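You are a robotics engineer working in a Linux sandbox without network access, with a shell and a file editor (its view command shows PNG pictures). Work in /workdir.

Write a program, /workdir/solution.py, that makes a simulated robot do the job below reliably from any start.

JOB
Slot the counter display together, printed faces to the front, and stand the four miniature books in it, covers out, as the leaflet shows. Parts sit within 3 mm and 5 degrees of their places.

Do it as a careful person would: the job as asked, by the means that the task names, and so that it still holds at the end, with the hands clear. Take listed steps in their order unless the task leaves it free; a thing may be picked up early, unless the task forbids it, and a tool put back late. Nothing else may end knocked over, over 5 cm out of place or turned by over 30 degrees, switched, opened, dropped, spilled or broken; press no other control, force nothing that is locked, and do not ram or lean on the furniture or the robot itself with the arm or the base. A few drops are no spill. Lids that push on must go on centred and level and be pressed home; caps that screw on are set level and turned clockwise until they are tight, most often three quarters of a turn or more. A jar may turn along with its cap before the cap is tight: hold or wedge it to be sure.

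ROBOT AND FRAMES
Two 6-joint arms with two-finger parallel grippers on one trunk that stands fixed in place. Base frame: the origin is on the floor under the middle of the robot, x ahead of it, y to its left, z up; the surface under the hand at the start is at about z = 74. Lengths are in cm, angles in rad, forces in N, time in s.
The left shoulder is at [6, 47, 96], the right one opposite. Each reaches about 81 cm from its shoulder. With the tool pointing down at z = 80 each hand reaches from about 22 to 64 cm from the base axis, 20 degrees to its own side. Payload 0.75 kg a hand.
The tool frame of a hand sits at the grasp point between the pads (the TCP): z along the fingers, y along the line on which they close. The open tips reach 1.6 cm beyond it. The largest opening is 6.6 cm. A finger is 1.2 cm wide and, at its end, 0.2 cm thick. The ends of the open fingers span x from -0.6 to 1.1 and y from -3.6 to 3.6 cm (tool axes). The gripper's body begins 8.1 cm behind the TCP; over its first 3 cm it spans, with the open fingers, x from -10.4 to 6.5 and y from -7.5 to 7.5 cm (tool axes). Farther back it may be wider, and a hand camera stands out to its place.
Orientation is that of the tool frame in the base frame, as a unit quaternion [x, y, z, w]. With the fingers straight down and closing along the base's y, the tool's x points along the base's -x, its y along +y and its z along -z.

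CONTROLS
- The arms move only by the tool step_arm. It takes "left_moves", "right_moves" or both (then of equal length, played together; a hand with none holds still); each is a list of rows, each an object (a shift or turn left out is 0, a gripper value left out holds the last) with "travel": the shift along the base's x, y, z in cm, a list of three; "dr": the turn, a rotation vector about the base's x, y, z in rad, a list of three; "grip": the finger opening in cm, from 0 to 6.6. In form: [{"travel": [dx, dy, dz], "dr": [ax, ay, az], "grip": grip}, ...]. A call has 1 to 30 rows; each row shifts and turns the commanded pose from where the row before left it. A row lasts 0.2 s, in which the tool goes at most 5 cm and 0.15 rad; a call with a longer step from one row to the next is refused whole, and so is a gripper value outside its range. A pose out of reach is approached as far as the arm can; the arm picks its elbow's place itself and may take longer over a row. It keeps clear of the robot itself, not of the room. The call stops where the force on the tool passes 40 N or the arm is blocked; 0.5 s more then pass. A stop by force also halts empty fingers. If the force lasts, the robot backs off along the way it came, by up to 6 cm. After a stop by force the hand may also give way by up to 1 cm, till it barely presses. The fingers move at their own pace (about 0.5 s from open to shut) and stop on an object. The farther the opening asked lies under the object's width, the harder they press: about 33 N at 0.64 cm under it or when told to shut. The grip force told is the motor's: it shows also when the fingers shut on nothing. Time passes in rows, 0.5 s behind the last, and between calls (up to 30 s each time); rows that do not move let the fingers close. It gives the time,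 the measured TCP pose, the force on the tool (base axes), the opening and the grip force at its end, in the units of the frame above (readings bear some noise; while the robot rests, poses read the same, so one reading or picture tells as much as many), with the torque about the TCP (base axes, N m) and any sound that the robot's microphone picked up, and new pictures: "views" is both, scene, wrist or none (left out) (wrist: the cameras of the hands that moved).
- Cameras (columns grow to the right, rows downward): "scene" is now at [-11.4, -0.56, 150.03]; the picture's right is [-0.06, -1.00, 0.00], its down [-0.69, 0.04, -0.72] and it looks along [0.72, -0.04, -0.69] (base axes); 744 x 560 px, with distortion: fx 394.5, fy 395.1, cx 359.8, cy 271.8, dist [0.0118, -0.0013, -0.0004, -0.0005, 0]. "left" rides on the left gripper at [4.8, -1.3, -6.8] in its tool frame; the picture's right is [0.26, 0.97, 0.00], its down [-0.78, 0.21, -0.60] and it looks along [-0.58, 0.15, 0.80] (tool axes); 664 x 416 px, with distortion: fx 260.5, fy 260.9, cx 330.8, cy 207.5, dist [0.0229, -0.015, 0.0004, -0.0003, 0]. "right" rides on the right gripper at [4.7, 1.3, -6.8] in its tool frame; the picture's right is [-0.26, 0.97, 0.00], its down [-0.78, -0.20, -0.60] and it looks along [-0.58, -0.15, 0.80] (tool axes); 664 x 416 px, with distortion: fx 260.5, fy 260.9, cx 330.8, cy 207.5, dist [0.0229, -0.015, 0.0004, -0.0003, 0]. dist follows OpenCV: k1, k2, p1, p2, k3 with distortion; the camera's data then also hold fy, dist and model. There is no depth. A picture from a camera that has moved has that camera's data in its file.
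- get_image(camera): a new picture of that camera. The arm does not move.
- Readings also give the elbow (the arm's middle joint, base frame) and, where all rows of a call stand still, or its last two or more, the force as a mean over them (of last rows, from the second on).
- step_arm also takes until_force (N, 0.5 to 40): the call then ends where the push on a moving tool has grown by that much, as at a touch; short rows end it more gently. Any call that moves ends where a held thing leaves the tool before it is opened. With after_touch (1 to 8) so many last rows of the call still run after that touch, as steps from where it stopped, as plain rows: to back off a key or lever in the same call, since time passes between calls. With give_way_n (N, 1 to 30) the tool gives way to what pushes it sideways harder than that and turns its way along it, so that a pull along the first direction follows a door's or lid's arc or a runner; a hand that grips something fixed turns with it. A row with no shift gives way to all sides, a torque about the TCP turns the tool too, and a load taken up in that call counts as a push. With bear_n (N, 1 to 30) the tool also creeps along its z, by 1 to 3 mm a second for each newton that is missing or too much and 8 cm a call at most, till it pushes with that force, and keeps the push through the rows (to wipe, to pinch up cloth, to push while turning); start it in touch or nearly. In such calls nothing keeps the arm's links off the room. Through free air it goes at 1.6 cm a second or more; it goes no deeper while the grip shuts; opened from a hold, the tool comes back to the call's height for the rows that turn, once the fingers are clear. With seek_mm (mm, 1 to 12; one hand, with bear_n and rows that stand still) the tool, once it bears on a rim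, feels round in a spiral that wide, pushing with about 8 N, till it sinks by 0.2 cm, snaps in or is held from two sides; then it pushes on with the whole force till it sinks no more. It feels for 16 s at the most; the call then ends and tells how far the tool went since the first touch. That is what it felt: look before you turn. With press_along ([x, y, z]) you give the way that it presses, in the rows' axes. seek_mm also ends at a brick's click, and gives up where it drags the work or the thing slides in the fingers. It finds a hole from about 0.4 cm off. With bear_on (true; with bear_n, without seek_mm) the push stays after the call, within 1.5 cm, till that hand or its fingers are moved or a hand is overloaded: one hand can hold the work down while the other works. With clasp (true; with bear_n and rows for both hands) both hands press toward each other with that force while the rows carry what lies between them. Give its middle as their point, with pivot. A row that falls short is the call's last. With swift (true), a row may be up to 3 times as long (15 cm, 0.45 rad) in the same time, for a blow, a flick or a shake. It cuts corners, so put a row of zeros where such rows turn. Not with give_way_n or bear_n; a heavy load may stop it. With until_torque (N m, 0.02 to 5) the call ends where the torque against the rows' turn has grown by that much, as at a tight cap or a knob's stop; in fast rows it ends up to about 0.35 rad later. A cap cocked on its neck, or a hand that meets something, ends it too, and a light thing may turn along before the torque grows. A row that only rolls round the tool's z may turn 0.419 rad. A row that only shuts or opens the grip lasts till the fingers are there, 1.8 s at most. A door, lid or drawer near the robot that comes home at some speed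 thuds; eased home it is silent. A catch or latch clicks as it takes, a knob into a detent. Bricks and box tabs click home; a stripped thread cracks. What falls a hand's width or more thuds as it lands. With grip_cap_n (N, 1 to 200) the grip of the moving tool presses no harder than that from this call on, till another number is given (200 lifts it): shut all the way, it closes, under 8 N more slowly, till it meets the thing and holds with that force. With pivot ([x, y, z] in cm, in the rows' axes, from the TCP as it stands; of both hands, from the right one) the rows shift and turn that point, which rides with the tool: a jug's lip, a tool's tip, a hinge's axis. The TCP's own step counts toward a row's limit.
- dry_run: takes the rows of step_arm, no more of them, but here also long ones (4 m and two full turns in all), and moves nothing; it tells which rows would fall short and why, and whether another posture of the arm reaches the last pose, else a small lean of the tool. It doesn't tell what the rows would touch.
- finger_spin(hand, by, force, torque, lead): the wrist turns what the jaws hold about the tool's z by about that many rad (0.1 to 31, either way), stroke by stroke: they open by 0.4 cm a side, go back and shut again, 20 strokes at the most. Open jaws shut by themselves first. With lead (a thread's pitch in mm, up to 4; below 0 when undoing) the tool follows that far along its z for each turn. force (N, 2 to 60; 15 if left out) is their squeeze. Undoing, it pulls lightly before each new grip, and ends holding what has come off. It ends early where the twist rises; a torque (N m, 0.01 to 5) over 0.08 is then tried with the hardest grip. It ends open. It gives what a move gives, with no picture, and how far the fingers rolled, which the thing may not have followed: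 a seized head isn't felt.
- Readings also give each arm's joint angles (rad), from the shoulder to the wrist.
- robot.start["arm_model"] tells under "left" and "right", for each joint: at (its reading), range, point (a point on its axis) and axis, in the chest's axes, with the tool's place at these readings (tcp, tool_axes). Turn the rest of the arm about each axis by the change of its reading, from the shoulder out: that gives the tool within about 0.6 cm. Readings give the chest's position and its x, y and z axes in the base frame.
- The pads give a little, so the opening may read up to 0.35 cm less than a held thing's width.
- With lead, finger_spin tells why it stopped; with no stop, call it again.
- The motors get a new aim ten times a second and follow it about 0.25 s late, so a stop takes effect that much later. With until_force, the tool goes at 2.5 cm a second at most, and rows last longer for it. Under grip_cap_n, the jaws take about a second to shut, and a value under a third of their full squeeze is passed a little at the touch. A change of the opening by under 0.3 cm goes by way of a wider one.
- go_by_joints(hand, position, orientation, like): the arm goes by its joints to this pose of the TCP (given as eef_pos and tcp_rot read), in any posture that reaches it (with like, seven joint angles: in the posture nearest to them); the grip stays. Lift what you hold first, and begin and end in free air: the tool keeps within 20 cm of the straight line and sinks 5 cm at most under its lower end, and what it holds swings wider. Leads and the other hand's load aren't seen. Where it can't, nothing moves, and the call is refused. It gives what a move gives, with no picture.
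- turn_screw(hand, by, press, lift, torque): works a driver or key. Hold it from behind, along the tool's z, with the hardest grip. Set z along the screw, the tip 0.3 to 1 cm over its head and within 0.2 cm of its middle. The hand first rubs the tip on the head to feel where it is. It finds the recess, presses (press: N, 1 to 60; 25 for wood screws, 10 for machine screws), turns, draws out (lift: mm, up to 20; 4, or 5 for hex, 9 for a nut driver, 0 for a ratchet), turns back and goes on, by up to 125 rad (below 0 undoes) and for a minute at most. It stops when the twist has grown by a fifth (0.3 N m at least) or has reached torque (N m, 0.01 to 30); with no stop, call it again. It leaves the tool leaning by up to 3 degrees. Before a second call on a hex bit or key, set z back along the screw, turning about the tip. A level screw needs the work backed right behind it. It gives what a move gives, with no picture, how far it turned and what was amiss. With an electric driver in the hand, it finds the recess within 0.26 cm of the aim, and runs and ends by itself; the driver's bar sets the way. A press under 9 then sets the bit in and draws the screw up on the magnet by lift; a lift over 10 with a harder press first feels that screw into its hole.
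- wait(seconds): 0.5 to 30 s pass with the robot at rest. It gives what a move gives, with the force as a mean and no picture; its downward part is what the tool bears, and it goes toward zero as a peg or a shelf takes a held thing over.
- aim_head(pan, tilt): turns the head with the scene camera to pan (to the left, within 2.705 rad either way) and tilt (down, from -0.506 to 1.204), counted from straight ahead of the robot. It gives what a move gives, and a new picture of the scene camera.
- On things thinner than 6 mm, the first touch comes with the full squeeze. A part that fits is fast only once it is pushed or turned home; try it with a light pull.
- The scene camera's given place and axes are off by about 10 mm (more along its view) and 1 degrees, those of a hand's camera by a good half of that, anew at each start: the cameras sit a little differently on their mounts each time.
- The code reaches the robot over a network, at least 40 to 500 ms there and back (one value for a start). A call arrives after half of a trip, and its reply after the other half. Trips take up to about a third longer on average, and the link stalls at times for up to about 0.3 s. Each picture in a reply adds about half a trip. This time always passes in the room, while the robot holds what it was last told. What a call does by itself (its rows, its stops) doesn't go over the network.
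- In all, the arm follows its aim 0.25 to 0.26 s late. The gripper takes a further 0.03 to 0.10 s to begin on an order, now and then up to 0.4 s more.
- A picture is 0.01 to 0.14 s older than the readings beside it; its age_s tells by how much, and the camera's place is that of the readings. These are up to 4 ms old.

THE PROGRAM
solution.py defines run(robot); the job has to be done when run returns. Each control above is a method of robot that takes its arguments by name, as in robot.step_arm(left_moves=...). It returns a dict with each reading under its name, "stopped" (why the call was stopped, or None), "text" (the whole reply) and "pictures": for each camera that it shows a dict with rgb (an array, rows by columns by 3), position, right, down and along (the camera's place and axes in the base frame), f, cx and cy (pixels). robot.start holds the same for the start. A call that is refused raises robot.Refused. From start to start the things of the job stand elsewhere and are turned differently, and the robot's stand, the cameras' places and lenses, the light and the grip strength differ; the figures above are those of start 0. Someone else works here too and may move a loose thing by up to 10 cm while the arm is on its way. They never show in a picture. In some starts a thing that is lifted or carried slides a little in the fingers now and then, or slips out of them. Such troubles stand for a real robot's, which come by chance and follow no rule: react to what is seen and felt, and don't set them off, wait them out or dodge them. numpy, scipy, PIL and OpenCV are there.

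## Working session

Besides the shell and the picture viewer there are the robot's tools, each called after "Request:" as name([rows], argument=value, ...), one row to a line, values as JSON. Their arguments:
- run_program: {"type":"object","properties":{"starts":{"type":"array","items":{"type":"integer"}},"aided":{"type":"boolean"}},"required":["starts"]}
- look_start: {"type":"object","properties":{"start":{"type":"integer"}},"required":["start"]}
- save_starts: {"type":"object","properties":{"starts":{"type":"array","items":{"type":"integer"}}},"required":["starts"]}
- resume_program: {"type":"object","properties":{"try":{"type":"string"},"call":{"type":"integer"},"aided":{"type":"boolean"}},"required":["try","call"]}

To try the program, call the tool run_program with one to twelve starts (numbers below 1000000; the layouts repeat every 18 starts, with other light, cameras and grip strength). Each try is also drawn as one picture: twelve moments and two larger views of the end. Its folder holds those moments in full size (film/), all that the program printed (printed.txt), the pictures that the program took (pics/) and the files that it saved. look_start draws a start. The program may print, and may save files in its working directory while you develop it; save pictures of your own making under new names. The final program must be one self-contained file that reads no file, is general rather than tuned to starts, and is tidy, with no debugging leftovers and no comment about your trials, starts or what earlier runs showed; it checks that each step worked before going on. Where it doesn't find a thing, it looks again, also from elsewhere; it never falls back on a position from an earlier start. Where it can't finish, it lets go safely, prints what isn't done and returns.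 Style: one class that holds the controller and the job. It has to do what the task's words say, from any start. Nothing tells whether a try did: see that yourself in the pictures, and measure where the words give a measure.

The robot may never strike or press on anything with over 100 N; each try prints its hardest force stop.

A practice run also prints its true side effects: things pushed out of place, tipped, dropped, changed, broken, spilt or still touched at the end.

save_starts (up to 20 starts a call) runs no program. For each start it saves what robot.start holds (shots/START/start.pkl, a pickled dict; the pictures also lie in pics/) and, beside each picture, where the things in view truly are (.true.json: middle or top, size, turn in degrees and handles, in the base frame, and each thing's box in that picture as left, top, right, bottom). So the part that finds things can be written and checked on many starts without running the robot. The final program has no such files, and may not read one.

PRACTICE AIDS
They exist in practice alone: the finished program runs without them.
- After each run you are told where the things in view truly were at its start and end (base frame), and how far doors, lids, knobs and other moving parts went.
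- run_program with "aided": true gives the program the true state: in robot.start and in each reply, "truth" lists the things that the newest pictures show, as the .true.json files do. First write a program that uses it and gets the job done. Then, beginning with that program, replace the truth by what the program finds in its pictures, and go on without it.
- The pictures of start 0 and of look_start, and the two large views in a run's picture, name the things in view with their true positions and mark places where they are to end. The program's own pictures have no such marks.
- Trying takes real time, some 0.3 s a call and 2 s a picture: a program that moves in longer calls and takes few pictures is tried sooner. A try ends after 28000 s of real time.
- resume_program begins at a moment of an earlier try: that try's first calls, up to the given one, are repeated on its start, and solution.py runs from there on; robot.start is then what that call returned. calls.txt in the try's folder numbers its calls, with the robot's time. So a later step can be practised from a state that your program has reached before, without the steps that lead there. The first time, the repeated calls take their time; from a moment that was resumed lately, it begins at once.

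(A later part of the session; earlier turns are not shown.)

```bash
cd /workdir && cat src/g_core.py
```

```text
# ---------------------------------------------------------------- the robot at work

# The least step that each joint makes reliably from rest (rad), and the way (cm) that gets them all sliding.
LEAST_STEP = np.array([1.3, 7, 7, 7, 7, 6]) / 1000
RUN_UP = 1.5
OPEN = 6.6
PLATFORM = (np.eye(4), np.array([-40, -70, 0]), np.array([16, 70, 79]))


class Assembler:
    """Drives the two arms and does the job.  A step that fails raises RuntimeError."""

    def __init__(self, robot):
        self.robot = robot
        self.shapes = make_shapes()
        self.frames, self.hands, self.lenses = {}, {}, {}
        self.votes = dict.fromkeys(("plinth",) + BOOKS, 0.0)
        self.done = []
        start = robot.start
        for name in HANDS:
            angles = np.array(start[name + "_joint angles"])[MOTORS]
            arm = make_arm(start["arm_model"][name], start["chest position"])
            self.hands[name] = Record(
                name=name, eye=name + " eye", hold=name + " hold", side=1 if name == "left" else -1, arm=arm, held=None,
                aim=angles + friction(arm, angles)[0][0], sag=np.zeros(6), repeats=0, offsets=np.zeros(9), rest=np.zeros(6),
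                doubt=np.diag(np.append(np.array([0.7, 0.8, 0.9, 1.4, 1.6, 1.8]) * DEG, [0.2] * 3) ** 2))
            read = shift(*start[name + "_eef_pos"])
            read[:3, :3] = Rotation.from_quat(start[name + "_tcp_rot"]).as_matrix()
            self.frames[name] = frame(read)
            self.frames[name + " eye"] = frame(inverse(read) @ camera_pose(start["pictures"][name]), name)
            self.frames[name + " hold"] = frame(np.eye(4), name)
        self.note(start)

    # ------------------------------------------------------------ where the hands are

    def other(self, hand):
        return self.hands["right" if hand.name == "left" else "left"]

    def note(self, reply):
        """Takes over the readings of a reply."""
        for hand in self.hands.values():
            hand.angles = np.array(reply[hand.name + "_joint angles"])[MOTORS]
            hand.gap = reply[hand.name + "_finger_gap"]
            self.frames[hand.name].pose = self.tool_at(hand, hand.angles)[0]
        return reply

    def pose(self, name):
        return placed(self.frames, name)

    def tool_at(self, hand, angles):
        """Where the tool truly is when the joints read these angles."""
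        return displaced(forward(hand.arm, angles + hand.offsets[:6])[0], hand.rest + np.append(hand.offsets[6:], [0] * 3))

    def angles_for(self, hand, poses):
        angles, room = backward(hand.arm, displaced(poses, -hand.rest - np.append(hand.offsets[6:], [0] * 3)))
        return angles - hand.offsets[:6], room

    def learn_offsets(self, hand, sigma):
        """Explains the tool's pose, as a picture gave it, by offsets of the joints and the shoulder."""
        seen, hand.rest = self.frames[hand.name].pose, np.zeros(6)
        slopes = np.c_[jacobian(hand.arm, hand.angles), np.eye(6, 3)]
        noise = np.diag(spread(0.15, 0.15, 0.15, 0.35, 0.35, 0.35) ** 2 + np.repeat(sigma.reshape(2, 3).max(1), 3) ** 2)
        gain = hand.doubt @ slopes.T @ np.linalg.inv(slopes @ hand.doubt @ slopes.T + noise)
        hand.offsets = hand.offsets + gain @ difference(seen, self.tool_at(hand, hand.angles)[0])
        hand.doubt = 1.03 * (hand.doubt - gain @ slopes @ hand.doubt)
        hand.rest = difference(seen, self.tool_at(hand, hand.angles)[0])

    # ------------------------------------------------------------ moving

    def play(self, hand, path, gap=None, free=True):
        """Takes the joints through these angles, aiming past them by their friction and sag.

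        In free air, the sag is learnt anew from where the joints come to rest."""
        path = np.array([hand.angles, *path])
        sags, spans = friction(hand.arm, path)
        slack, run = np.clip((hand.aim - path[0] - sags[0] - hand.sag) / spans[0], -1, 1), np.zeros(6)
        aims = [hand.aim]
        for step, angles, sag, span in zip(np.diff(path, axis=0), path[1:], sags[1:], spans[1:]):
            run = np.where(step * run < 0, 0, run) + step
            slack = np.clip(slack + step / 0.001, -1, 1) * (run != 0)
            aims.append(angles + sag + hand.sag + slack * span)
        self.send(hand, aims, gap)
        if free:
            hand.repeats = hand.repeats + 1 if np.abs(path[-1] - path[0]).max() < 0.1 else 0
            gain = (0.5, 0.8, 0.5, 0.35)[min(hand.repeats, 3)] * (np.abs(run) > LEAST_STEP)
            hand.sag = np.clip(hand.sag + gain * (path[-1] - hand.angles), -3 * spans[-1], 3 * spans[-1])

    def send(self, hand, aims, gap=None):
        poses = forward(hand.arm, aims)[0]
        rows = []
        for six in map(difference, poses[1:], poses):
            count = int(max(np.linalg.norm(six[:3]) / 4.8, np.linalg.norm(six[3:]) / 0.145)) + 1
            row = {"travel": (six[:3] / count).tolist(), "dr": (six[3:] / count).tolist()}
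            rows += [row if gap is None else dict(row, grip=gap)] * count
        hand.aim = aims[-1]
        for first in range(0, len(rows), 30):
            reply = self.note(self.robot.step_arm(**{hand.name + "_moves": rows[first:first + 30]}))
            if reply["stopped"] or any("out of reach" in key for key in reply):
                hand.aim = self.slack_aim(hand)
            if reply["stopped"]:
                raise RuntimeError(f"the {hand.name} arm was stopped: {reply['stopped']}")

    def set_gap(self, hand, gap):
        self.note(self.robot.step_arm(**{hand.name + "_moves": [{"grip": gap}]}))

    def slack_aim(self, hand):
        """The aim at which the arm stays where it is and presses on nothing."""
        return hand.angles + friction(hand.arm, hand.angles)[0][0] + hand.sag

    def path_for(self, hand, poses):
        angles, room = self.angles_for(hand, poses)
        if room.min() < -0.1 or np.abs(np.diff([hand.angles, *angles], axis=0)).max() > 1.0:
            raise RuntimeError(f"the {hand.name} hand cannot reach")
        return angles

    def slide(self, hand, pose, pace=1.0, gap=None, free=True):
        """Moves the tool along a straight line, by pace (cm) a row, and ends gently."""
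        poses = line(self.pose(hand.name), pose, pace)
        last = poses[-2] if len(poses) > 1 else self.pose(hand.name)
        self.play(hand, self.path_for(hand, [*poses[:-1], displaced(last, 0.7 * difference(pose, last)), pose]), gap, free)

    def stroke(self, hand, start, end, point=(0, 0, TIP), free=True):
        """Draws the tool back to start, and takes it to end at an even pace.

        Only joints that slide all the way stop where they should.  So those with
        little to do are left where they stick, and the others make up for it at
        a point of the tool."""
        plain = self.path_for(hand, [start, *line(start, end, 0.28)])
        slopes = jacobian(hand.arm, plain[-1])
        slopes[:3] += np.cross(slopes[3:].T, end[:3, :3] @ point).T
        slopes *= np.array([1, 1, 0.7, 4, 4, 7])[:, None]
        idle = np.abs(plain[-1] - plain[0]) < 0.0013 * len(plain)
        stuck, path = np.zeros(6, bool), plain
        for joints in ([1, 2, 3, 4, 5], [0]):
            stuck[joints] = (idle & (np.abs(path[-1] - hand.angles) < LEAST_STEP * (1 if free else 1.6)))[joints]
            path = np.where(stuck, hand.angles, plain)
            live = slopes[:, ~stuck]
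            path[:, ~stuck] -= (path - plain) @ slopes.T @ live @ np.linalg.inv(live.T @ live + 60 * np.eye(live.shape[1]))
        back = np.linspace(hand.angles, path[0], 2 + int(np.linalg.norm(difference(start, self.pose(hand.name))[:3]) / 0.8))
        self.play(hand, [*back[1:], *path, *path[-1:].repeat(0 if free else 2, 0)], free=free)

    def wiggle(self, hand, point, radius, sink=0.0):
        """Swings a point of the tool twice round a level circle by the wrist alone, while the arm pushes down."""
        tool = shift(z=-sink) @ forward(hand.arm, hand.aim)[0][0]
        wrist = carry(tool @ inverse(hand.arm.tool), hand.arm.points[4])
        lever = carry(tool, point) - wrist
        phases = np.arange(10) * 2 * np.pi / 5
        turns = np.cross([0, 0, 1], np.c_[np.cos(phases), np.sin(phases), 0 * phases]) * radius / lever[2]
        poses = [shift(*wrist) @ twist([0, 0, 0, *by]) @ shift(*-wrist) @ tool for by in turns]
        self.send(hand, [hand.aim, *backward(hand.arm, poses + [tool] * 3)[0]])

    def miss(self, hand, pose, points, axes):
        """How far points of the tool are from where they would be at this pose, along these axes."""
        return np.abs((carry(self.pose(hand.name), points) - carry(pose, points)) @ axes[:3, :3]).max(0)

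    def settle(self, hand, start, end, slack, points=((0, 0, TIP),), axes=None):
        """Repeats a stroke till it leaves points of the tool within slack of where they belong."""
        for _ in range(4):
            self.stroke(hand, start, end, np.mean(points, 0))
            if np.all(self.miss(hand, end, points, end if axes is None else axes) <= slack):
                return

    # ------------------------------------------------------------ planning

    def boxes(self, names):
        return [(self.pose(name), low, high) for name in names for low, high in self.frames[name].shape.boxes]

    def things(self, *but):
        """The names of what stands about, apart from what is held."""
        held = [hand.held for hand in self.hands.values()]
        return [name for name, part in self.frames.items() if part.shape and name not in held + list(but)]

    def arm_boxes(self, hand, angles=None):
        angles = hand.angles if angles is None else angles
        tool, wide = self.tool_at(hand, angles)[0], hand.gap / 2
        fingers = [((-1.7, -wide - 1.5, -2.5), (1.7, wide + 1.5, TIP)), ((-2.7, -wide - 3, -8.1), (3, wide + 3, -2.5))]
        boxes = [(tool, *np.array(box)) for box in [*HAND_BOXES, *fingers]] + limb_boxes(hand.arm, angles)
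        if hand.held:
            part = tool @ inverse(self.pose(hand.name)) @ self.pose(hand.held)
            boxes.append((part, self.shapes[hand.held].low, self.shapes[hand.held].high))
        return boxes

    def room_along(self, hand, angles, boxes):
        """How near the hand, its load and its forearm come to the boxes at each row of angles."""
        points = [HAND_SKIN, finger_skin(hand.gap)]
        if hand.held:
            points.append(carry(inverse(self.pose(hand.name)) @ self.pose(hand.held), self.shapes[hand.held].rim))
        forearm = np.linspace(hand.arm.points[2], hand.arm.points[4], 8)
        return np.minimum(clearance(self.tool_at(hand, angles), np.vstack(points), boxes),
                          clearance(forward(hand.arm, angles)[1][2], forearm, boxes) - 3.5)

    def stops(self, hand, angles):
        """Joint angles around these, mostly higher and nearer to the shoulder, that a route may go by."""
        tool = self.tool_at(hand, angles)[0]
        home = np.append(hand.arm.points[1, :2] - tool[:2, 3], 0)
        home /= np.linalg.norm(home)
        moves = [[0, 0, up] + home * back for up, back in ((4, 0), (9, 0), (15, 0), (5, 4), (10, 5), (15, 7), (20, 12), (8, 12))]
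        moves += [-tool[:3, 2] * back for back in (4, 9)]
        poses = [shift(*move) @ tool for move in moves]
        for six in np.random.default_rng(0).standard_normal((50, 6)) * spread(7, 7, 6, 15, 15, 20):
            poses.append(displaced(tool, six + np.append(4 * home + [0, 0, 10], [0, 0, 0])))
        angles, room = self.angles_for(hand, poses)
        return angles[room > 0.5]

    def route(self, hand, goal):
        """A path of joint angles to the goal that keeps clear of everything, or None."""
        boxes = self.boxes(self.things()) + self.arm_boxes(self.other(hand)) + [PLATFORM]
        ends = np.array([hand.angles, goal])
        tight, spots = self.room_along(hand, ends, boxes), self.tool_at(hand, ends)[:, :3, 3]

        def clear(angles):
            away = np.linalg.norm(self.tool_at(hand, angles)[:, None, :3, 3] - spots, axis=2)
            return self.room_along(hand, angles, boxes) >= np.minimum((tight - 0.25 + 0.2 * away).min(1), 2.4)

        if tight[1] < 0.2:
            return None
        nodes = np.vstack([self.stops(hand, ends[0]), self.stops(hand, goal), [0.3, -0.35, 1.5, 0, 1.5, ends[:, 5].mean()]])
        nodes = np.vstack([ends, nodes[clear(nodes)]])
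        lengths = np.linalg.norm((nodes[:, None] - nodes) * [4, 4, 3, 1, 1.5, 1], axis=2) + 0.15
        checked = np.zeros(lengths.shape, bool)
        for _ in range(500):
            onward, way = dijkstra(lengths, indices=1, return_predecessors=True)[1], [0]
            while way[-1] > 1 or len(way) == 1:
                way.append(onward[way[-1]])
            if way[-1] < 0:
                break
            legs = list(zip(way, way[1:]))
            for a, b in sorted(legs, key=min):
                checked[a, b] = checked[a, b] or clear(joint_line(hand.arm, nodes[a], nodes[b], 1.5)).all()
                if not checked[a, b]:
                    lengths[a, b] = lengths[b, a] = 0
                    break
            else:
                return np.vstack([joint_line(hand.arm, nodes[a], nodes[b], 2.4 if hand.held else 3.6) for a, b in legs])
        return None

    def travel(self, hand, pose, gap=None, make_room=True):
        """Takes the tool to a pose through free air.  The other hand gives way if it has to."""
        angles, room = self.angles_for(hand, pose)
        if room[0] < 0:
            raise RuntimeError(f"the {hand.name} hand cannot reach")
        path = self.route(hand, angles[0])
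        if path is None and make_room and not self.other(hand).held:
            self.park(self.other(hand), False)
            path = self.route(hand, angles[0])
        if path is None:
            raise RuntimeError(f"the {hand.name} hand finds no free way")
        self.play(hand, path, gap)

    def park(self, hand, make_room=True):
        """Takes a hand out to the side, from where it looks at the table's middle."""
        pose = shift(32, 38 * hand.side, 101) @ turn(z=-62 * hand.side) @ turn(y=-33) @ DOWN
        if np.abs(difference(pose, self.pose(hand.name))[:3]).max() > 2:
            self.travel(hand, pose, OPEN, make_room)

    # ------------------------------------------------------------ looking

    def mask(self, view, camera, own=None, tools=None):
        """Marks where the robot hides things in a view."""
        hulls = []
        for hand in self.hands.values():
            tool, angles = (tools or {}).get(hand.name, (self.pose(hand.name), hand.angles))
            hulls += [carry(tool, part) for sign in (1, -1) for part in finger_points(hand.gap, sign)]
            if hand.name != own:
                hulls += [box_corners(box) for box in [(tool, *box) for box in HAND_BOXES] + limb_boxes(hand.arm, angles)]
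        view.hidden = cv2.dilate(hull_mask(view, [carry(inverse(camera), hull) for hull in hulls]), np.ones((7, 7)))

    def look(self, *cameras):
        views = []
        for camera in cameras:
            picture = self.robot.get_image(camera=camera)["pictures"][camera]
            view = develop(picture)
            if camera == "scene":
                view.camera, view.aside = camera, 1.5
                self.frames.setdefault(camera, frame(camera_pose(picture)))
            else:
                view.camera, view.aside, view.gap = camera + " eye", 2.0, self.hands[camera].gap
            self.mask(view, self.pose(view.camera), camera)
            self.lenses[camera] = Record(size=view.size, focal=view.focal, centre=view.centre, dist=view.dist)
            views.append(view)
        return views

    def doubt(self, name):
        """How far a thing may be from where it was last seen."""
        parent = self.frames[name].parent
        if name in CARDS and parent:
            return RACK_DOUBT if parent in HOLDERS else SEAT_DOUBT
        return STAND_DOUBT if name in HOLDERS + ("plinth",) else SMALL_DOUBT

    def refit(self, views, names, others=(), scale=1.0):
        """Fits the hands that took the views, and these things, to the pictures, and tells which things show.

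        The others only help to place the cameras.  Where the first of the things
        is not borne out, nothing is changed."""
        free, held = {}, [hand.held for hand in self.hands.values()]
        for view in views:
            if view.camera == "scene":
                free["scene"] = HAND_DOUBT / 2
            else:
                free[self.frames[view.camera].parent] = HAND_DOUBT
        cameras, movers = list(free), {name: self.frames[name].parent if name in held else name for name in [*names, *others]}
        for name in sorted(movers, key=lambda name: len(lineage(self.frames, name))):
            free[movers[name]] = HOLD_DOUBT * scale if name in held else self.doubt(name) * (1 if name in CARDS else scale)
        before = {name: self.frames[name].pose for name in free}
        result = fit(self.frames, views, list(movers), free)
        result.shown = [name for name in movers if result.count[name] >= 10 and result.share[name] >= (0.36 if name in CARDS or name in held else 0.5)]
        kept = cameras + [movers[name] for name in names if name in result.shown or name in STANDS] if names[0] in result.shown else []
        for name in free:
            if name not in kept:
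                self.frames[name].pose = before[name]
            elif name in HANDS:
                self.learn_offsets(self.hands[name], result.sigma[name])
        for name in result.shown:
            if name in self.votes and name in kept and self.frames[name].parent is None:
                self.votes[name] += sum(facing_vote(self.frames, view, name) for view in views)
                if self.votes[name] < 0:
                    self.frames[name].pose = self.frames[name].pose @ turn(z=180)
                    self.votes[name] *= -1
        return result

    def group(self, name):
        """A thing and all that stands in it."""
        return [name] + [other for other, part in self.frames.items() if part.parent == name]

    def ground(self, spots, *but):
        """The height of the table, or of a holder's board, at these spots."""
        heights = np.full(len(spots), TABLE_Z)
        for holder in HOLDERS:
            if holder in self.frames and holder not in but:
                inside = np.abs(carry(inverse(self.pose(holder)), spots))[:, :2] < self.shapes[holder].high[:2]
                heights[inside.all(1)] += BOARD
        return heights

    def find(self, name, views, xs=(24, 68), ys=(-60, 52)):
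        """Searches the views for a thing that stands upright, and tells whether it is there."""
        self.frames.setdefault(name, frame(np.eye(4), None, self.shapes[name]))
        for card, (holder, pose) in RACKS.items():
            if holder == name:
                self.frames.setdefault(card, frame(pose, holder, self.shapes[card]))
        group = self.group(name)
        pieces = [(self.shapes[part], inverse(self.pose(name)) @ self.pose(part)) for part in group]
        yaws = np.arange(-130, -49, 5) if name in HOLDERS else np.arange(0, 180 if len(group) == 1 and name not in BOOKS else 360, 12)
        found = search(self.frames, views, pieces, np.array([turn(z=yaw) for yaw in yaws]), xs, ys,
                       lambda spots: self.ground(spots, name))
        boxes = self.boxes([other for other in self.things(*group) if other in RACKS])
        first, best = {part: self.frames[part].pose for part in group}, (0.55, None)
        for match, pose in found:
            if match < 0.6 * found[0][0] or clearance(shift(z=0.5) @ pose, self.shapes[name].rim, boxes)[0] < 0:
                continue
            self.frames[name].pose = pose
            free = {part: self.doubt(part) * (2.5 if part == name else 1) for part in group}
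            free[name][2:5] = 0
            result = fit(self.frames, views, group, free)
            merit = result.share[name] + 0.5 * match
            if result.count[name] >= 8 and merit > best[0]:
                best = merit, {part: self.frames[part].pose for part in group}
            for part in group:
                self.frames[part].pose = first[part]
        for part, pose in (best[1] or {}).items():
            self.frames[part].pose = pose
        if name in self.votes and len(group) == 1:
            self.votes[name] = 0.0
        return best[1] is not None

    def watch(self, hand, points, azimuth, elevation=38, distance=23, busy=()):
        """Takes a hand to where its camera sees these points, as nearly as may be from the given side.

        busy are joint angles that the other arm is going to pass through."""
        other, lens = self.other(hand), self.lenses[hand.name]
        eye, middle = self.frames[hand.eye].pose, np.mean(points, 0)
        sight = eye[:3, :3] @ [0, -0.16, 0.987]
        ways = [(abs(swing) / 22 + abs(rise) / 12 + more / 5 + abs(bank) / 90,
                 turn(z=azimuth + 180 + swing) @ turn(y=elevation + rise - 90) @ turn(z=bank), distance + more)
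                for swing in range(-100, 101, 20) for rise in (-12, 0, 12, 24) for more in (0, 4, 9, 15) for bank in range(-160, 161, 40)]
        ways.sort(key=lambda way: way[0])
        upright = np.eye(4)
        upright[:3, :3] = Rotation.align_vectors([[0, 0, -1], [0, 1, 0]], [sight, [0, 1, 0]], [100, 1])[0].as_matrix()
        poses = np.array([shift(*middle) @ facing @ upright @ shift(*(-eye[:3, 3] - sight * far)) for _, facing, far in ways])
        angles, room = self.angles_for(hand, poses)
        fixed = self.boxes(self.things()) + [PLATFORM]
        moving = [box for row in [other.angles, *busy] for box in self.arm_boxes(other, row)] if len(busy) else []
        chosen = np.flatnonzero(room > 1.5)[:500]
        chosen = chosen[np.minimum(self.room_along(hand, angles[chosen], fixed) + 0.5, self.room_along(hand, angles[chosen], moving)) > 3]
        costs = []
        for number in chosen[:30]:
            camera = poses[number] @ eye
            self.mask(lens, camera, hand.name, {hand.name: (poses[number], angles[number])})
            seen = carry(inverse(camera), points)
            bodies = [(self.frames[name].shape, inverse(camera) @ self.pose(name)) for name in self.things()]
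            pixels = project(lens, seen)
            shown = (within(lens, pixels, 12) & (lookup(lens.hidden, pixels[:, None])[:, 0] == 0)
                     & (cast(bodies, camera, seen / seen[:, 2:])[0] > seen[:, 2] - 1))
            costs.append(ways[number][0] + 7 * (1 - shown.mean()))
        if not costs:
            raise RuntimeError(f"the {hand.name} hand finds no place to look from")
        best = poses[chosen[np.argmin(costs)]]
        if np.abs(difference(best, self.pose(hand.name)) * [1, 1, 1, 20, 20, 20]).max() > 2:
            self.travel(hand, best, OPEN)
```

```bash
cd /workdir && cat src/h_stock.py src/i_take.py src/j_fit.py
```

```text
    # ------------------------------------------------------------ taking stock

    def inspect(self, name, *cameras):
        """Looks at a thing and at what it stands in or goes into, and tells whether it is about where it was."""
        views, root = self.look(*cameras), lineage(self.frames, name)[-1]
        names = list(dict.fromkeys([name] + self.group("plinth" if root in HANDS else root)))
        others = [other for other in self.things(*names) if "scene" in cameras and (
            other in STANDS or np.linalg.norm(difference(self.pose(other), self.pose(name))[:2]) < 18)]
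        return any(name in self.refit(views, names, others, scale).shown for scale in (1, 3))

    def calibrate(self):
        """Finds how each hand's camera sits, from the outline of its fingers."""
        for hand in self.hands.values():
            first = develop(self.robot.start["pictures"][hand.name])
            first.camera, first.aside, first.gap = hand.eye, 2.0, self.robot.start[hand.name + "_finger_gap"]
            result = fit(self.frames, [first, *self.look(hand.name)], [hand.name],
                         {hand.eye: spread(0.5, 0.5, 0.5, 0.45, 0.45, 0.45)}, (1, 0.4, 0.15))
            if result.share[hand.name] < 0.4:
                raise RuntimeError(f"the {hand.name} camera does not show its fingers")

    def anchor(self, views, names):
        """Fits all three cameras to the things, and then shifts the whole to where the hands are read."""
        read = np.array([self.pose(name)[:2, 3] for name in HANDS]) @ [1, 1j]
        fit(self.frames, views[:1], names, {"scene": spread(1, 1, 1.5, 1, 1, 1), **{name: self.doubt(name) for name in names}})
        for name, view in zip(HANDS, views[1:]):
            fit(self.frames, [view], names, {name: spread(1.2, 1.2, 0.6, 2, 2, 2)}, (1, 0.5, 0.2))
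        result = fit(self.frames, views, names, {**dict.fromkeys(("scene",) + HANDS, 2 * HAND_DOUBT),
                                                 **{name: self.doubt(name) for name in names}})
        seen = np.array([self.pose(name)[:2, 3] for name in HANDS]) @ [1, 1j]
        angle = np.angle((read[0] - read[1]) / (seen[0] - seen[1]))
        move = read.mean() - seen.mean() * np.exp(1j * angle)
        for part in self.frames.values():
            if part.parent is None:
                part.pose = twist([move.real, move.imag, 0, 0, 0, angle]) @ part.pose
        for name in HANDS:
            self.learn_offsets(self.hands[name], result.sigma[name])

    def survey(self):
        """Finds everything, and how the cameras truly sit."""
        self.note(self.robot.aim_head(pan=0.0, tilt=0.85))
        for hand in self.hands.values():
            here = self.pose(hand.name)
            self.slide(hand, shift(-2, 3 * hand.side, max(0, 102 - here[2, 3])) @ here, 2, OPEN)
        for hand in self.hands.values():
            self.park(hand)
        self.calibrate()
        views = self.look("scene", *HANDS)
        for name in STANDS:
            if not self.find(name, views[:1], ys=RANGES[name]):
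                raise RuntimeError(f"the {name} is not to be seen")
        self.anchor(views, list(STANDS + CARDS))
        for name in ("step",) + BOOKS:
            if not self.find(name, views):
                raise RuntimeError(f"the {name} is not to be seen")
        self.refit(views, self.things())

    def take_stock(self):
        """Stands back, and searches anew for whatever is no longer where it was."""
        for hand in self.hands.values():
            if not hand.held:
                self.park(hand)
        views = self.look("scene", *HANDS)
        names = sorted(self.things(), key=lambda name: name not in HOLDERS)
        result = self.refit(views, names)
        for name in names:
            if self.frames[name].parent is None and result.count[name] >= 10 and name not in result.shown:
                x, y = self.pose(name)[:2, 3]
                if not (self.find(name, views, (x - 12, x + 12), (y - 12, y + 12)) or self.find(name, views)):
                    raise RuntimeError(f"the {name} is not to be seen")
                self.refit(views, self.group(name), self.things(*self.group(name)))

    # ------------------------------------------------------------ taking and letting go

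    def hand_room(self, hand, poses, gap, boxes):
        """How far the arm is from its limits, and the hand from the boxes, at poses of the tool."""
        angles, room = self.angles_for(hand, poses)
        forearm = np.linspace(hand.arm.points[2], hand.arm.points[4], 8)
        return room, np.minimum.reduce([clearance(poses, HAND_SKIN, boxes) - 0.3, clearance(poses, finger_skin(gap), boxes),
                                        clearance(forward(hand.arm, angles)[1][2], forearm, boxes) - 4])

    def choose(self, hand, name, goal, entry, ways=None):
        """The best grasp for taking a part and setting it down at the goal.  A cost over 100 rules it out.

        The step's ends are alike, so its own axes may be turned round for this."""
        boxes = self.boxes(self.things(name))
        best = Record(cost=np.inf)
        for (cost, *grips), half in product(ways or grasps(name, self.shapes[name]), (0, 180) if name == "step" else (0,)):
            part = self.pose(name) @ turn(z=half)
            for tool, rise, gap in zip((part @ grips[0], goal @ grips[1]), (2.5, entry + 1.5), OPENINGS[name]):
                if cost < best.cost:
                    poses = np.array([tool, shift(z=rise) @ tool, tool @ shift(z=-APPROACH)])
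                    room, clear = (values.min() for values in self.hand_room(hand, poses, gap, boxes))
                    cost += max(3 - room, 0) + 4 * max(0.8 - clear, 0) + (100 if room < 0.3 or clear < 0.1 else 0)
            if cost < best.cost:
                best = Record(cost=cost, taking=grips[0], carrying=grips[1], half=half)
        self.frames[name].pose = self.frames[name].pose @ turn(z=best.half)
        return best

    def expect(self, name, *cameras):
        if not self.inspect(name, *cameras):
            raise RuntimeError(f"the {name} is not where it was")

    def reach(self, hand, name, grasp, gap, depth, slack):
        """Brings the open fingers to a grasp on a thing, looking on the way.

        depth is how far before the grasp the fingertips pass the thing's outside."""
        def tool(back):
            return self.pose(name) @ grasp @ shift(z=-back)

        self.travel(hand, tool(APPROACH), gap)
        self.expect(name, hand.name, "scene")
        near = min(depth + 0.6, APPROACH - RUN_UP)
        self.stroke(hand, tool(near + RUN_UP), tool(near))
        self.expect(name, hand.name, "scene")
        if np.any(self.miss(hand, tool(near), [(0, 0, TIP)], tool(0)) > slack):
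            self.settle(hand, tool(near + RUN_UP), tool(near), slack)
        self.stroke(hand, tool(near + RUN_UP), tool(0), free=False)

    def take(self, hand, name, grasp):
        """Grasps a part and lifts it out of its place."""
        if grasp.cost > 100:
            raise RuntimeError(f"there is no way to grasp the {name}")
        shape = self.shapes[name]
        width = np.abs(grasp.taking[:3, 1]) @ (shape.high - shape.low) if name not in CARDS else 0.3
        depth = min((shape.high[2] - carry(grasp.taking, [0, 0, TIP])[2]) / -grasp.taking[2, 2], 3.3)
        self.reach(hand, name, grasp.taking, OPENINGS[name][0], depth, (0.25, 0.15, 0.3))
        self.set_gap(hand, 0.0)
        if not 0.4 * width < hand.gap < width + 0.3 or hand.gap < width - 0.5:
            self.let_go(hand, OPENINGS[name][0])
            raise RuntimeError(f"the fingers missed the {name}")
        rise = shift(*self.pose(name)[:3, 2] * 2.5)
        hand.held = name
        self.frames[hand.hold].pose = shift(z=TIP - 0.3)
        self.frames[name].parent = hand.hold
        self.frames[name].pose = inverse(grasp.carrying @ self.frames[hand.hold].pose)
        self.slide(hand, rise @ self.pose(hand.name), 0.6, free=False)

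    def tool_for(self, hand, pose):
        """The pose of the tool that puts the held part at this pose."""
        return pose @ inverse(self.pose(hand.held)) @ self.pose(hand.name)

    def let_go(self, hand, gap, parent=None):
        """Opens the fingers and draws them back."""
        self.send(hand, [hand.aim, self.slack_aim(hand)])
        if hand.held:
            attach(self.frames, hand.held, parent)
        hand.held = None
        self.set_gap(hand, gap)
        self.slide(hand, self.pose(hand.name) @ shift(z=-APPROACH), 1.0, free=False)

    def put(self, hand, name, goal):
        """Stands the held step or book at a free place."""
        self.travel(hand, self.tool_for(hand, shift(z=3) @ goal))
        self.expect(name, hand.name, "scene")
        for height in (1, -0.15):
            self.stroke(hand, self.tool_for(hand, shift(z=2.5) @ goal), self.tool_for(hand, shift(z=height) @ goal), free=height > 0)
        self.let_go(hand, OPEN)
        self.frames[name].pose = shift(*self.pose(name)[:2, 3], goal[2, 3]) @ turn(z=yaw_of(self.pose(name)))

    # ------------------------------------------------------------ the plinth

    def plinth_room(self, poses, *but):
        boxes = self.boxes(self.things(*self.group("plinth"), *but))
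        return clearance(poses, self.shapes["plinth"].rim, boxes, 0)

    def work_place(self):
        """Where the plinth is best worked on: near, between the holders, and facing the left arm."""
        spots = corners([36, 37.5, 39], np.arange(-22, 16, 0.5), [TABLE_Z])
        poses = np.array([shift(*spot) @ turn(z=WORK_YAW) for spot in spots])
        merit = 4 * np.minimum(self.plinth_room(poses, "step"), 2.6) - np.abs(spots - [36, -6, TABLE_Z]) @ [0.3, 0.3, 0]
        return poses[np.argmax(merit)]

    def plinth_path(self, goal):
        """The roomiest of a few ways to push the plinth over the table to the goal."""
        start = self.pose("plinth")
        x, y, yaw = *start[:2, 3], yaw_of(start)
        paths = []
        for stops in ([(*goal[:2, 3], yaw)], [(x, goal[1, 3], yaw), (*goal[:2, 3], yaw)], [], [(x, goal[1, 3], yaw_of(goal))]):
            poses = [start] + [shift(a, b, TABLE_Z) @ turn(z=angle) for a, b, angle in stops] + [goal]
            path = np.vstack([line(a, b, 1.0) for a, b in zip(poses, poses[1:])])
            room = self.plinth_room(path, "step")
            paths.append((np.maximum(2 - room, 0).dot(np.maximum(2 - room, 0)) + 0.02 * len(path), path))
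        return min(paths, key=lambda entry: entry[0])[1]

    def shelve_step(self):
        """Takes the step out of the plinth's way, to a free place on the cross panels' holder."""
        hand = self.hands["right"]
        self.take(hand, "step", self.choose(hand, "step", self.pose("cross holder") @ SHELF, 1.5))
        self.put(hand, "step", self.pose("cross holder") @ SHELF)

    def drag(self, path):
        """Pinches an end of the plinth, one fingertip in its slot, and takes it along the path as far as the arm can."""
        start, boxes, gap = self.pose("plinth"), self.boxes(self.things("plinth")), 2.9
        best = (0, None)
        for hand, end, along, tilt, across in product(self.hands.values(), (1, -1), (0, -4, 4), (0, -20, 20), (90, -90)):
            grasp = pinch((end * (7.6 + gap / 2), along, 1.5), tilt, 0, across=across)
            poses = np.array([start, *path]) @ grasp
            angles, room = self.angles_for(hand, poses)
            able = ((np.minimum(room, self.angles_for(hand, poses @ shift(z=-APPROACH))[1]) > 1.5)
                    & (np.abs(np.diff(angles, axis=0, prepend=angles[:1])).max(1) < 1))
            cost = abs(along) / 2 + abs(tilt) / 4
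            if np.append(able, False).argmin() - cost + 10 > best[0]:
                for back in (0, APPROACH):
                    able &= self.hand_room(hand, poses @ shift(z=-back), gap, boxes)[1] > 0.8
                count = np.append(able, False).argmin() - 1
                merit = count - cost + 10 * (count == len(path))
                if count > 0 and merit > best[0]:
                    best = merit, (hand, grasp, count)
        if best[1] is None:
            raise RuntimeError("the plinth cannot be reached")
        hand, grasp, count = best[1]
        self.reach(hand, "plinth", grasp, gap, 0.5, (0.4, 0.09, 0.25))
        self.set_gap(hand, 0.0)
        if 1.9 < hand.gap < 2.6 and np.abs(difference(self.pose("plinth"), start)[:3]).max() < 1.5:
            moves = path[:count] @ inverse(self.pose("plinth"))
            self.play(hand, self.path_for(hand, shift(z=0.1) @ moves @ self.pose(hand.name)), free=False)
            self.frames["plinth"].pose = path[count - 1]
        self.let_go(hand, 2.7)
        self.expect("plinth", hand.name, "scene")

    def set_plinth(self):
        """Brings the plinth to where both hands reach all of it."""
        for _ in range(6):
            goal = self.work_place()
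            off = difference(goal, self.pose("plinth"))
            if np.hypot(*off[:2]) < 1.5 and abs(off[5]) < 6 * DEG:
                return
            path = self.plinth_path(goal)
            shelved = np.linalg.norm(difference(self.pose("cross holder") @ SHELF, self.pose("step"))[:3]) < 1.5
            if not shelved and clearance(path, self.shapes["plinth"].rim, self.boxes(["step"]), 0).min() < 2.5:
                self.shelve_step()
            else:
                self.drag(path)
        raise RuntimeError("the plinth does not come to its place")

    # ------------------------------------------------------------ fitting the parts in

    def seat(self, name):
        return self.pose("plinth") @ SEATS[name]

    def worker(self, name):
        return self.hands["left" if name in SIDES + BOOKS else "right"]

    def stand_by(self, hand, name, grasp):
        """Takes the other hand to where it sees a part go into its seat."""
        seat, entry = self.seat(name), GATES[name][0]
        tools = [shift(z=rise) @ seat @ grasp @ shift(z=-back) for rise, back in ((0, 0), (entry + 2, 0), (0, APPROACH))]
        wide = min(self.shapes[name].high[0], 7.5)
        points = carry(seat, corners(np.linspace(-wide, wide, 5), [0], np.linspace(entry * 0.4, entry + 3, 3)))
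        azimuth = yaw_of(self.pose("plinth")) - (90 if hand.name == "right" else 0)
        self.watch(self.other(hand), points, azimuth, busy=self.angles_for(hand, np.array(tools))[0])

    def foot(self, hand):
        """The two ends of the held part's foot, in the tool's axes."""
        wide = min(self.shapes[hand.held].high[0], 7.5)
        return carry(inverse(self.pose(hand.name)) @ self.pose(hand.held), [(-wide, 0, 0), (wide, 0, 0)])

    def offsets(self, name):
        """How far the two ends of a part's foot are from their places, in the seat's axes."""
        wide = min(self.shapes[name].high[0], 7.5)
        ends = np.array([(-wide, 0, 0), (wide, 0, 0)])
        return carry(inverse(self.seat(name)) @ self.pose(name), ends) - ends

    def berth(self, name, height):
        """The pose at this height over its seat in which a part is in line with those that stand there."""
        seat = self.seat(name)
        if name == "header":
            back = inverse(seat) @ self.pose("back")
            return seat @ shift(-back[0, 3]) @ back @ shift(z=15 + height)
        if name not in CROSSES + ("step",):
            return seat @ shift(z=height)
        crossing = (SEATS[name][1, 3], 0, min(height, GATES[name][0]) + 1.4)
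        left, right = (carry(inverse(seat) @ self.pose(side), crossing) for side in SIDES)
        return seat @ shift(*(left + right)[:2] / 2, height) @ turn(z=np.arctan2(*(right - left)[1::-1]) / DEG)

    def over(self, hand, height):
        return self.tool_for(hand, self.berth(hand.held, height))

    def height(self, name):
        """How high over its seat the higher end of a part's foot is."""
        return self.offsets(name)[:, 2].max()

    def astray(self, hand):
        """How far the held part's foot is out of line, along and across."""
        level = self.offsets(hand.held)[:, 2].mean()
        return self.miss(hand, self.over(hand, level), self.foot(hand), self.seat(hand.held))[:2]

    def line_up(self, hand, start, height):
        """Brings the held part into line at this height, as both hands' cameras see it."""
        name = hand.held
        slack = np.array(SLACKS[name])
        for _ in range(3):
            self.settle(hand, self.over(hand, start), self.over(hand, height), [*slack, 0.3], self.foot(hand), self.seat(name))
            self.expect(name, *HANDS)
            if np.all(self.astray(hand) < slack + 0.1) and np.ptp(self.offsets(name)[:, 2]) < 0.3:
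                return

    def push(self, hand, start, end):
        """Lowers the held part in one stroke, and works it down where it catches on an edge."""
        name, middle = hand.held, self.foot(hand).mean(0)
        self.stroke(hand, self.over(hand, start), self.over(hand, end), middle, free=False)
        for radius in (0.25, 0.35):
            if self.height(name) > end + 0.25 and np.all(self.astray(hand) < 0.42):
                self.wiggle(hand, middle, radius, 0.2)
        self.expect(name, *HANDS)

    def thread(self, hand):
        """Takes the held part through each of the narrow places over its seat."""
        name, ceiling = hand.held, np.inf
        for gate in GATES[name]:
            for attempt in range(9):
                start = min(gate + 0.45 + RUN_UP, max(ceiling, gate + 1.2))
                if self.height(name) < gate - 0.3:
                    break
                if attempt == 8:
                    raise RuntimeError(f"the {name} does not go in")
                if attempt or gate == GATES[name][0]:
                    self.line_up(hand, start, gate + 0.45)
                else:
                    start = self.height(name)
                self.push(hand, start, gate - 0.6)
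            ceiling = gate - 0.4

    def fetch(self, name):
        """Takes a part and holds it over its seat."""
        hand = self.worker(name)
        grasp = self.choose(hand, name, self.seat(name) @ shift(z=DROPS.get(name, 0)), GATES[name][0])
        self.stand_by(hand, name, grasp.carrying)
        self.take(hand, name, grasp)
        self.travel(hand, self.tool_for(hand, self.seat(name) @ shift(z=GATES[name][0] + 2)))
        self.stand_by(hand, name, inverse(self.pose(name)) @ self.pose(hand.name))
        self.expect(name, *HANDS)
        return hand
```

```bash
cd /workdir && cat harness.py d2.py mock.py m1.py m2.py m3.py lg lg2
```

```text
import pickle, glob, time, copy, os, traceback
np.set_printoptions(precision=2, suppress=True, linewidth=200)
NAMES={'display plinth':'plinth','front lip':'lip','middle panel':'middle','back panel':'back','card step':'step','header sign':'header','side panel holder':'side holder','cross panel holder':'cross holder'}
REC=open('rec.pkl','wb')
def pack(r):
    r=dict(r); r['pictures']={c:dict(p,rgb=cv2.imencode('.png',p['rgb'])[1]) for c,p in (r.get('pictures') or {}).items()}
    return r
class Tap:
    def __init__(s,robot): s.r=robot; s.start=robot.start; s.Refused=robot.Refused; s.n=0; s.last=robot.start; s.truth=[]; pickle.dump(('start',{},pack(robot.start)),REC)
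    def __getattr__(s,k):
        f=getattr(s.r,k)
        def g(**kw):
            r=f(**kw); s.n+=1
            if 'left_joint angles' in r: s.last=r
            else: s.pic=r
            pickle.dump((k,kw,pack(r)),REC); REC.flush()
            if r.get('truth'): s.truth=r['truth']
            return r
        return g
LOG=open('log.txt','w')
def log(*a):
    print(*a,file=LOG); LOG.flush()
class Dev(Assembler):
    def __init__(s,robot):
        s.shots=0
        tap=Tap(robot)
        if robot.start['time']>0:
            ang=np.array(robot.start['left_joint angles']+robot.start['right_joint angles'])
            near=[f for f in glob.glob('/workdir/runs/*/ck_*.pkl') if abs(float(f.split('_')[-1][:-4])/robot.start['time']-1)<.05]
            f=min(near,key=lambda f:np.abs(pickle.load(open(f,'rb'))['_ang']-ang).max()); d=pickle.load(open(f,'rb'))
            print('resumed',f)
            s.__dict__.update(d); s.robot=tap; tap.n=d['_n']; s.shapes=make_shapes()
            for k,p in s.frames.items():
                if p.shape: p.shape=s.shapes[k]
            s.note(robot.start)
        else: super().__init__(tap)
    def say(s,*a): log('[%d %.0fs]'%(s.robot.n,s.robot.last['time']),*a)
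    def lite(s): return {k:frame(p.pose.copy(),p.parent,bool(p.shape)) for k,p in s.frames.items()}
    def checkpoint(s,tag):
        d={k:v for k,v in s.__dict__.items() if k not in('robot','shapes')}
        d['frames']=s.lite(); d['_n']=s.robot.n; d['_ang']=s.robot.last['left_joint angles']+s.robot.last['right_joint angles']
        pickle.dump(d,open('ck_%03d_%s_%.1f.pkl'%(s.robot.n,tag.replace(' ','-'),s.robot.last['time']),'wb'))
        s.say('== checkpoint',tag)
    def truth_of(s,name):
        c=[t for t in s.robot.truth if NAMES.get(t['name'],t['name'].split()[0])==name or (name in SIDES and t['name']=='side panel')]
        if not c: return None
        mid=s.pose(name)@shift(z=s.shapes[name].high[2]/2)
        return min(c,key=lambda t:np.linalg.norm(t['centre']-mid[:3,3]))
    def error(s,name,ref=None):
        t=s.truth_of(name)
        if not t: return '-'
        mid=s.pose(name)@shift(z=s.shapes[name].high[2]/2)
        e=mid[:3,3]-t['centre']; a=wrap(yaw_of(mid)-t['yaw']-(90 if name in SIDES+BOOKS else 0))
        return '%s %.1f'%(e,a)
    def look(s,*c):
        views=super().look(*c)
        for v in views: v.call=s.robot.n
        return views
    def refit(s,views,names,*a,**k):
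        before=s.lite(); t=time.time()
        r=super().refit(views,names,*a,**k)
        s.shots+=1
        s.say('  fit#%d'%s.shots,'+'.join(v.camera.split()[0] for v in views),' '.join('%s %d/%.2f'%(n,r.count[n],r.share[n]) for i,n in enumerate(names) if i==0 or r.count[n]>=25 and r.share[n]<.5),
              'moved',untwist(inverse(placed(before,names[0]))@s.pose(names[0]))*[1,1,1,1/DEG,1/DEG,1/DEG],'err',s.error(names[0]),'%.1fs'%(time.time()-t))
        V=[]
        for v in views:
            d={k:x for k,x in v.__dict__.items() if k not in('colours','maps','rgb','hidden')}
            d['png']=cv2.imencode('.png',v.rgb.astype('u1'))[1]; d['hid']=cv2.imencode('.png',v.hidden)[1]; V.append(d)
        pickle.dump(dict(views=V,before=before,after=s.lite(),names=names,args=(a,k),truth=s.robot.truth),open('fit_%03d.pkl'%s.shots,'wb'))
        return r
    def stock(s):
        for n in s.things(): s.say('   ',n,s.pose(n)[:3,3],round(yaw_of(s.pose(n))),'err',s.error(n),'vote %.2f'%s.votes[n] if n in s.votes else '')
    def stroke(s,hand,start,end,point=(0,0,TIP),free=True):
        super().stroke(hand,start,end,point,free)
        ax=s.seat(hand.held) if hand.held else end
        d=(carry(s.pose(hand.name),point)-carry(end,point))@ax[:3,:3]
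        s.say('   stroke' if free else '   THRUST',hand.name[0],'miss',d,'rot',(rotvec(s.pose(hand.name)[:3,:3]@end[:3,:3].T)@ax[:3,:3]/DEG).round(1))
    def set_gap(s,hand,gap):
        super().set_gap(hand,gap); s.say('  gap',hand.name,gap,'->',hand.gap)
    def take(s,hand,name,g):
        s.say('TAKE',name,'cost %.1f tilt %.0f'%(g.cost,np.arccos(-g.taking[2,2])/DEG)); super().take(hand,name,g)
    def drag(s,path):
        s.say('DRAG',s.pose('plinth')[:2,3],round(yaw_of(s.pose('plinth'))),'to',path[-1][:2,3]); super().drag(path)
    def true_offset(s,name):
        t,p=s.truth_of(name),s.truth_of('plinth')
        if not t or not p: return '-'
        P=shift(*p['centre'])@turn(z=p['yaw'])@shift(z=-1)
        c=carry(inverse(P@SEATS[name]),t['centre'])-[0,0,s.shapes[name].high[2]/2]
        return '%s yaw %.0f tilt %s'%(c,wrap(t['yaw']+(90 if name in SIDES+BOOKS else 0)-yaw_of(P@SEATS[name])),t['tilt'])
    def report(s,name,tag):
        o=inverse(s.seat(name))@s.pose(name); h=s.shapes[name].high[2]/2
        s.say(tag,name,'ends',*s.offsets(name),'lean %.1f'%(rotvec(o)/DEG)[0],'mid',carry(o,[0,0,h])-[0,0,h],'true',s.true_offset(name),'Fz',s.robot.last[s.worker(name).name+'_force'][2])
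    def line_up(s,hand,*a):
        super().line_up(hand,*a); s.report(hand.held,' LINED')
    def wiggle(s,hand,*a):
        super().wiggle(hand,*a); s.say('   wiggle',a[1],*s.offsets(hand.held))
    def push(s,hand,start,end):
        r=super().push(hand,start,end); s.report(hand.held,' PUSHED to %.2f'%end); return r
    def retry(s,f,*a):
        for i in range(3):
            try: return f(*a)
            except RuntimeError as e:
                s.say('!! TROUBLE',e)
                if any(h.held for h in s.hands.values()): raise
                s.take_stock()
        raise RuntimeError('gave up')
def run(robot):
    a=Dev(robot)
    try:
        if robot.start['time']==0:
            a.survey(); a.retry(a.set_plinth); a.checkpoint('plinth')
        for name in ORDER[:7]:
            if name in a.done: continue
            hand=a.worker(name)
            if not hand.held: a.retry(a.fetch,name); a.report(name,'over')
            a.thread(hand)
            if name=='step':
                a.slide(hand,a.over(hand,2),.6,free=False); a.line_up(hand,2,0.5)
            a.push(hand,2 if name=='step' else a.height(name),DROPS.get(name,-0.1))
            a.let_go(hand,OPENINGS[name][1],'plinth'); a.done.append(name)
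            a.inspect(name,*HANDS)
            for n in a.done: a.report(n,'FREE')
            a.checkpoint(name)
    except Exception as e: log(traceback.format_exc()); print(repr(e))
"""kinematic dry run of the plan on the true layouts"""
exec(open('/workdir/rp.py').read().split("if __name__")[0])
def truth_frames(things):
    fr={}
    for t in things:
        n=t['name']
        if 'book' in n: k=n.split()[0]; yaw=t['yaw']+90
        elif n in NAMES and NAMES[n] in STANDS+('step',): k=NAMES[n]; yaw=t['yaw']
        else: continue
        fr[k]=frame(shift(*t['centre'])@turn(z=yaw)@shift(z=-t['size'][2]/2),None,SH[k])
    for c,(h,p) in RACKS.items(): fr[c]=frame(p,h,SH[c])
    return fr
class Mock(Assembler):
    def __init__(s,n):
        d=pickle.load(open(f'/workdir/shots/{n}/start.pkl','rb'))
        super().__init__(Record(start=d)); s.rows=0; s.out=[]
        s.frames.update(truth_frames(json.load(open(f'/workdir/shots/{n}/pics/000_scene.true.json'))['things']))
        s.votes=dict.fromkeys(s.votes,9.)
        for h in s.hands.values():
            v=develop(d['pictures'][h.name]); s.lenses[h.name]=Record(size=v.size,focal=v.focal,centre=v.centre,dist=v.dist)
            s.play(h,s.angles_for(h,shift(32,38*h.side,101)@turn(z=-62*h.side)@turn(y=-33)@DOWN)[0])
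    def play(s,h,path,gap=None,free=True):
        s.rows+=len(path)+3; h.angles=path[-1]; h.gap=h.gap if gap is None else gap; s.frames[h.name].pose=s.tool_at(h,h.angles)[0]
    def relax(s,h): pass
    def set_gap(s,h,g): h.gap=g if g>0 else s.width
    def inspect(s,name,*c,**k):
        s.width=2.3 if name=='plinth' else 4 if name=='step' else 5.6 if name in BOOKS else .25; return True
    def choose(s,hand,name,*a):
        g=super().choose(hand,name,*a); s.last='%s:%.1f'%(name[:5],g.cost); return g
    def take(s,hand,name,g):
        s.out.append('%s t%.0f'%(s.last,np.arccos(-g.taking[2,2])/DEG)); super().take(hand,name,g)
    def drag(s,path):
        y=yaw_of(s.pose('plinth')); super().drag(path); s.out.append('drag %.0f r%.1f'%(wrap(yaw_of(s.pose('plinth'))-y),s.plinth_room(path).min()))
if __name__=='__main__':
    import traceback
    for n in map(int,sys.argv[2:] or range(18)):
        m=Mock(n); t=time.time()
        try: exec(sys.argv[1])
        except RuntimeError as e: m.out.append('FAIL %s @%s'%(e,[f.name for f in traceback.extract_tb(e.__traceback__)][2:]))
        print(n,m.pose('plinth')[:2,3],'%.0fs %.0fcpu'%(m.rows*.2,time.time()-t),' | '.join(m.out))
m.set_plinth(); m.out=[]
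for name in ORDER:
    try:
        hand=m.fetch(name)
    except RuntimeError as e:
        m.out.append('FAIL %s %s'%(name,e))
        for h in m.hands.values(): h.held=None
    else:
        o=m.other(hand); cam=inverse(m.seat(name))@m.pose(o.eye)
        if len(sys.argv)>2: print(name,'cam',cam[:3,3],m.pose(o.name)[:3,3])
        m.slide(hand,m.tool_for(hand,m.seat(name))); m.let_go(hand,OPENINGS[name][1],'plinth')
    m.frames[name].parent='plinth'; m.frames[name].pose=SEATS[name]
m.set_plinth(); m.out=[]
for name in ORDER:
    hand=m.worker(name); goal=m.seat(name)@shift(z=DROPS.get(name,0))
    G=m.choose(hand,name,goal,ENTRIES[name]);c,g=G.cost,G.taking
    if c>4.5:
        boxes=m.boxes(m.things(name)); o=[]
        for place,rise,gap in((m.pose(name),3,OPENINGS[name][0]),(goal,ENTRIES[name]+1.5,OPENINGS[name][1])):
            o+=[v.min() for v in m.hand_room(hand,np.array([place@g,shift(z=rise)@place@g,place@g@shift(z=-APPROACH)]),gap,boxes)]
        m.out.append('%s %.0f t%.0f %s'%(name[:4],c,np.arccos(-g[2,2])/DEG,' '.join('%.1f'%x for x in o)))
    m.frames[name].parent='plinth'; m.frames[name].pose=SEATS[name]
_r=Assembler.route
def route(s,hand,goal):
    p=_r(s,hand,goal)
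    if p is None:
        o=[]
        for n,b in [(n,s.boxes([n])) for n in s.things()]+[('arm',s.arm_boxes(s.other(hand))),('plat',[PLATFORM])]:
            t=s.room_along(hand,np.array([hand.angles,goal]),b)
            if t.min()<1.5: o.append((n,t))
        print('  noroute',hand.name,hand.held,hand.angles,goal,s.pose(hand.name)[:3,3],s.tool_at(hand,goal)[0][:3,3],o)
    return p
Mock.route=route
exec(open('/workdir/m1.py').read().replace('len(sys.argv)>2','0'))
#!/bin/bash
# lg RUN [from-pattern] : compact log
sed -n "/${2:-.}/,\$p" runs/$1*/log.txt | grep -vE '^\[[0-9]+ [0-9]+s\]     |^  File|^    |^Traceback' | sed -e 's/  */ /g; s/\[ /[/g; s/ \]/]/g; s/\([ \[-]\)0\./\1./g; s/-\. /0 /g; s/ \. / 0 /g' | cut -c1-${W:-210}
#!/bin/bash
sed -n "/${2:-.}/,\$p" runs/$1*/log.txt | grep -vE '^  File|^    |^Traceback' | sed -e 's/  */ /g; s/\[ /[/g; s/ \]/]/g; s/\([ \[-]\)0\./\1./g; s/-\. /0 /g; s/ \. / 0 /g' | cut -c1-${W:-210}
```

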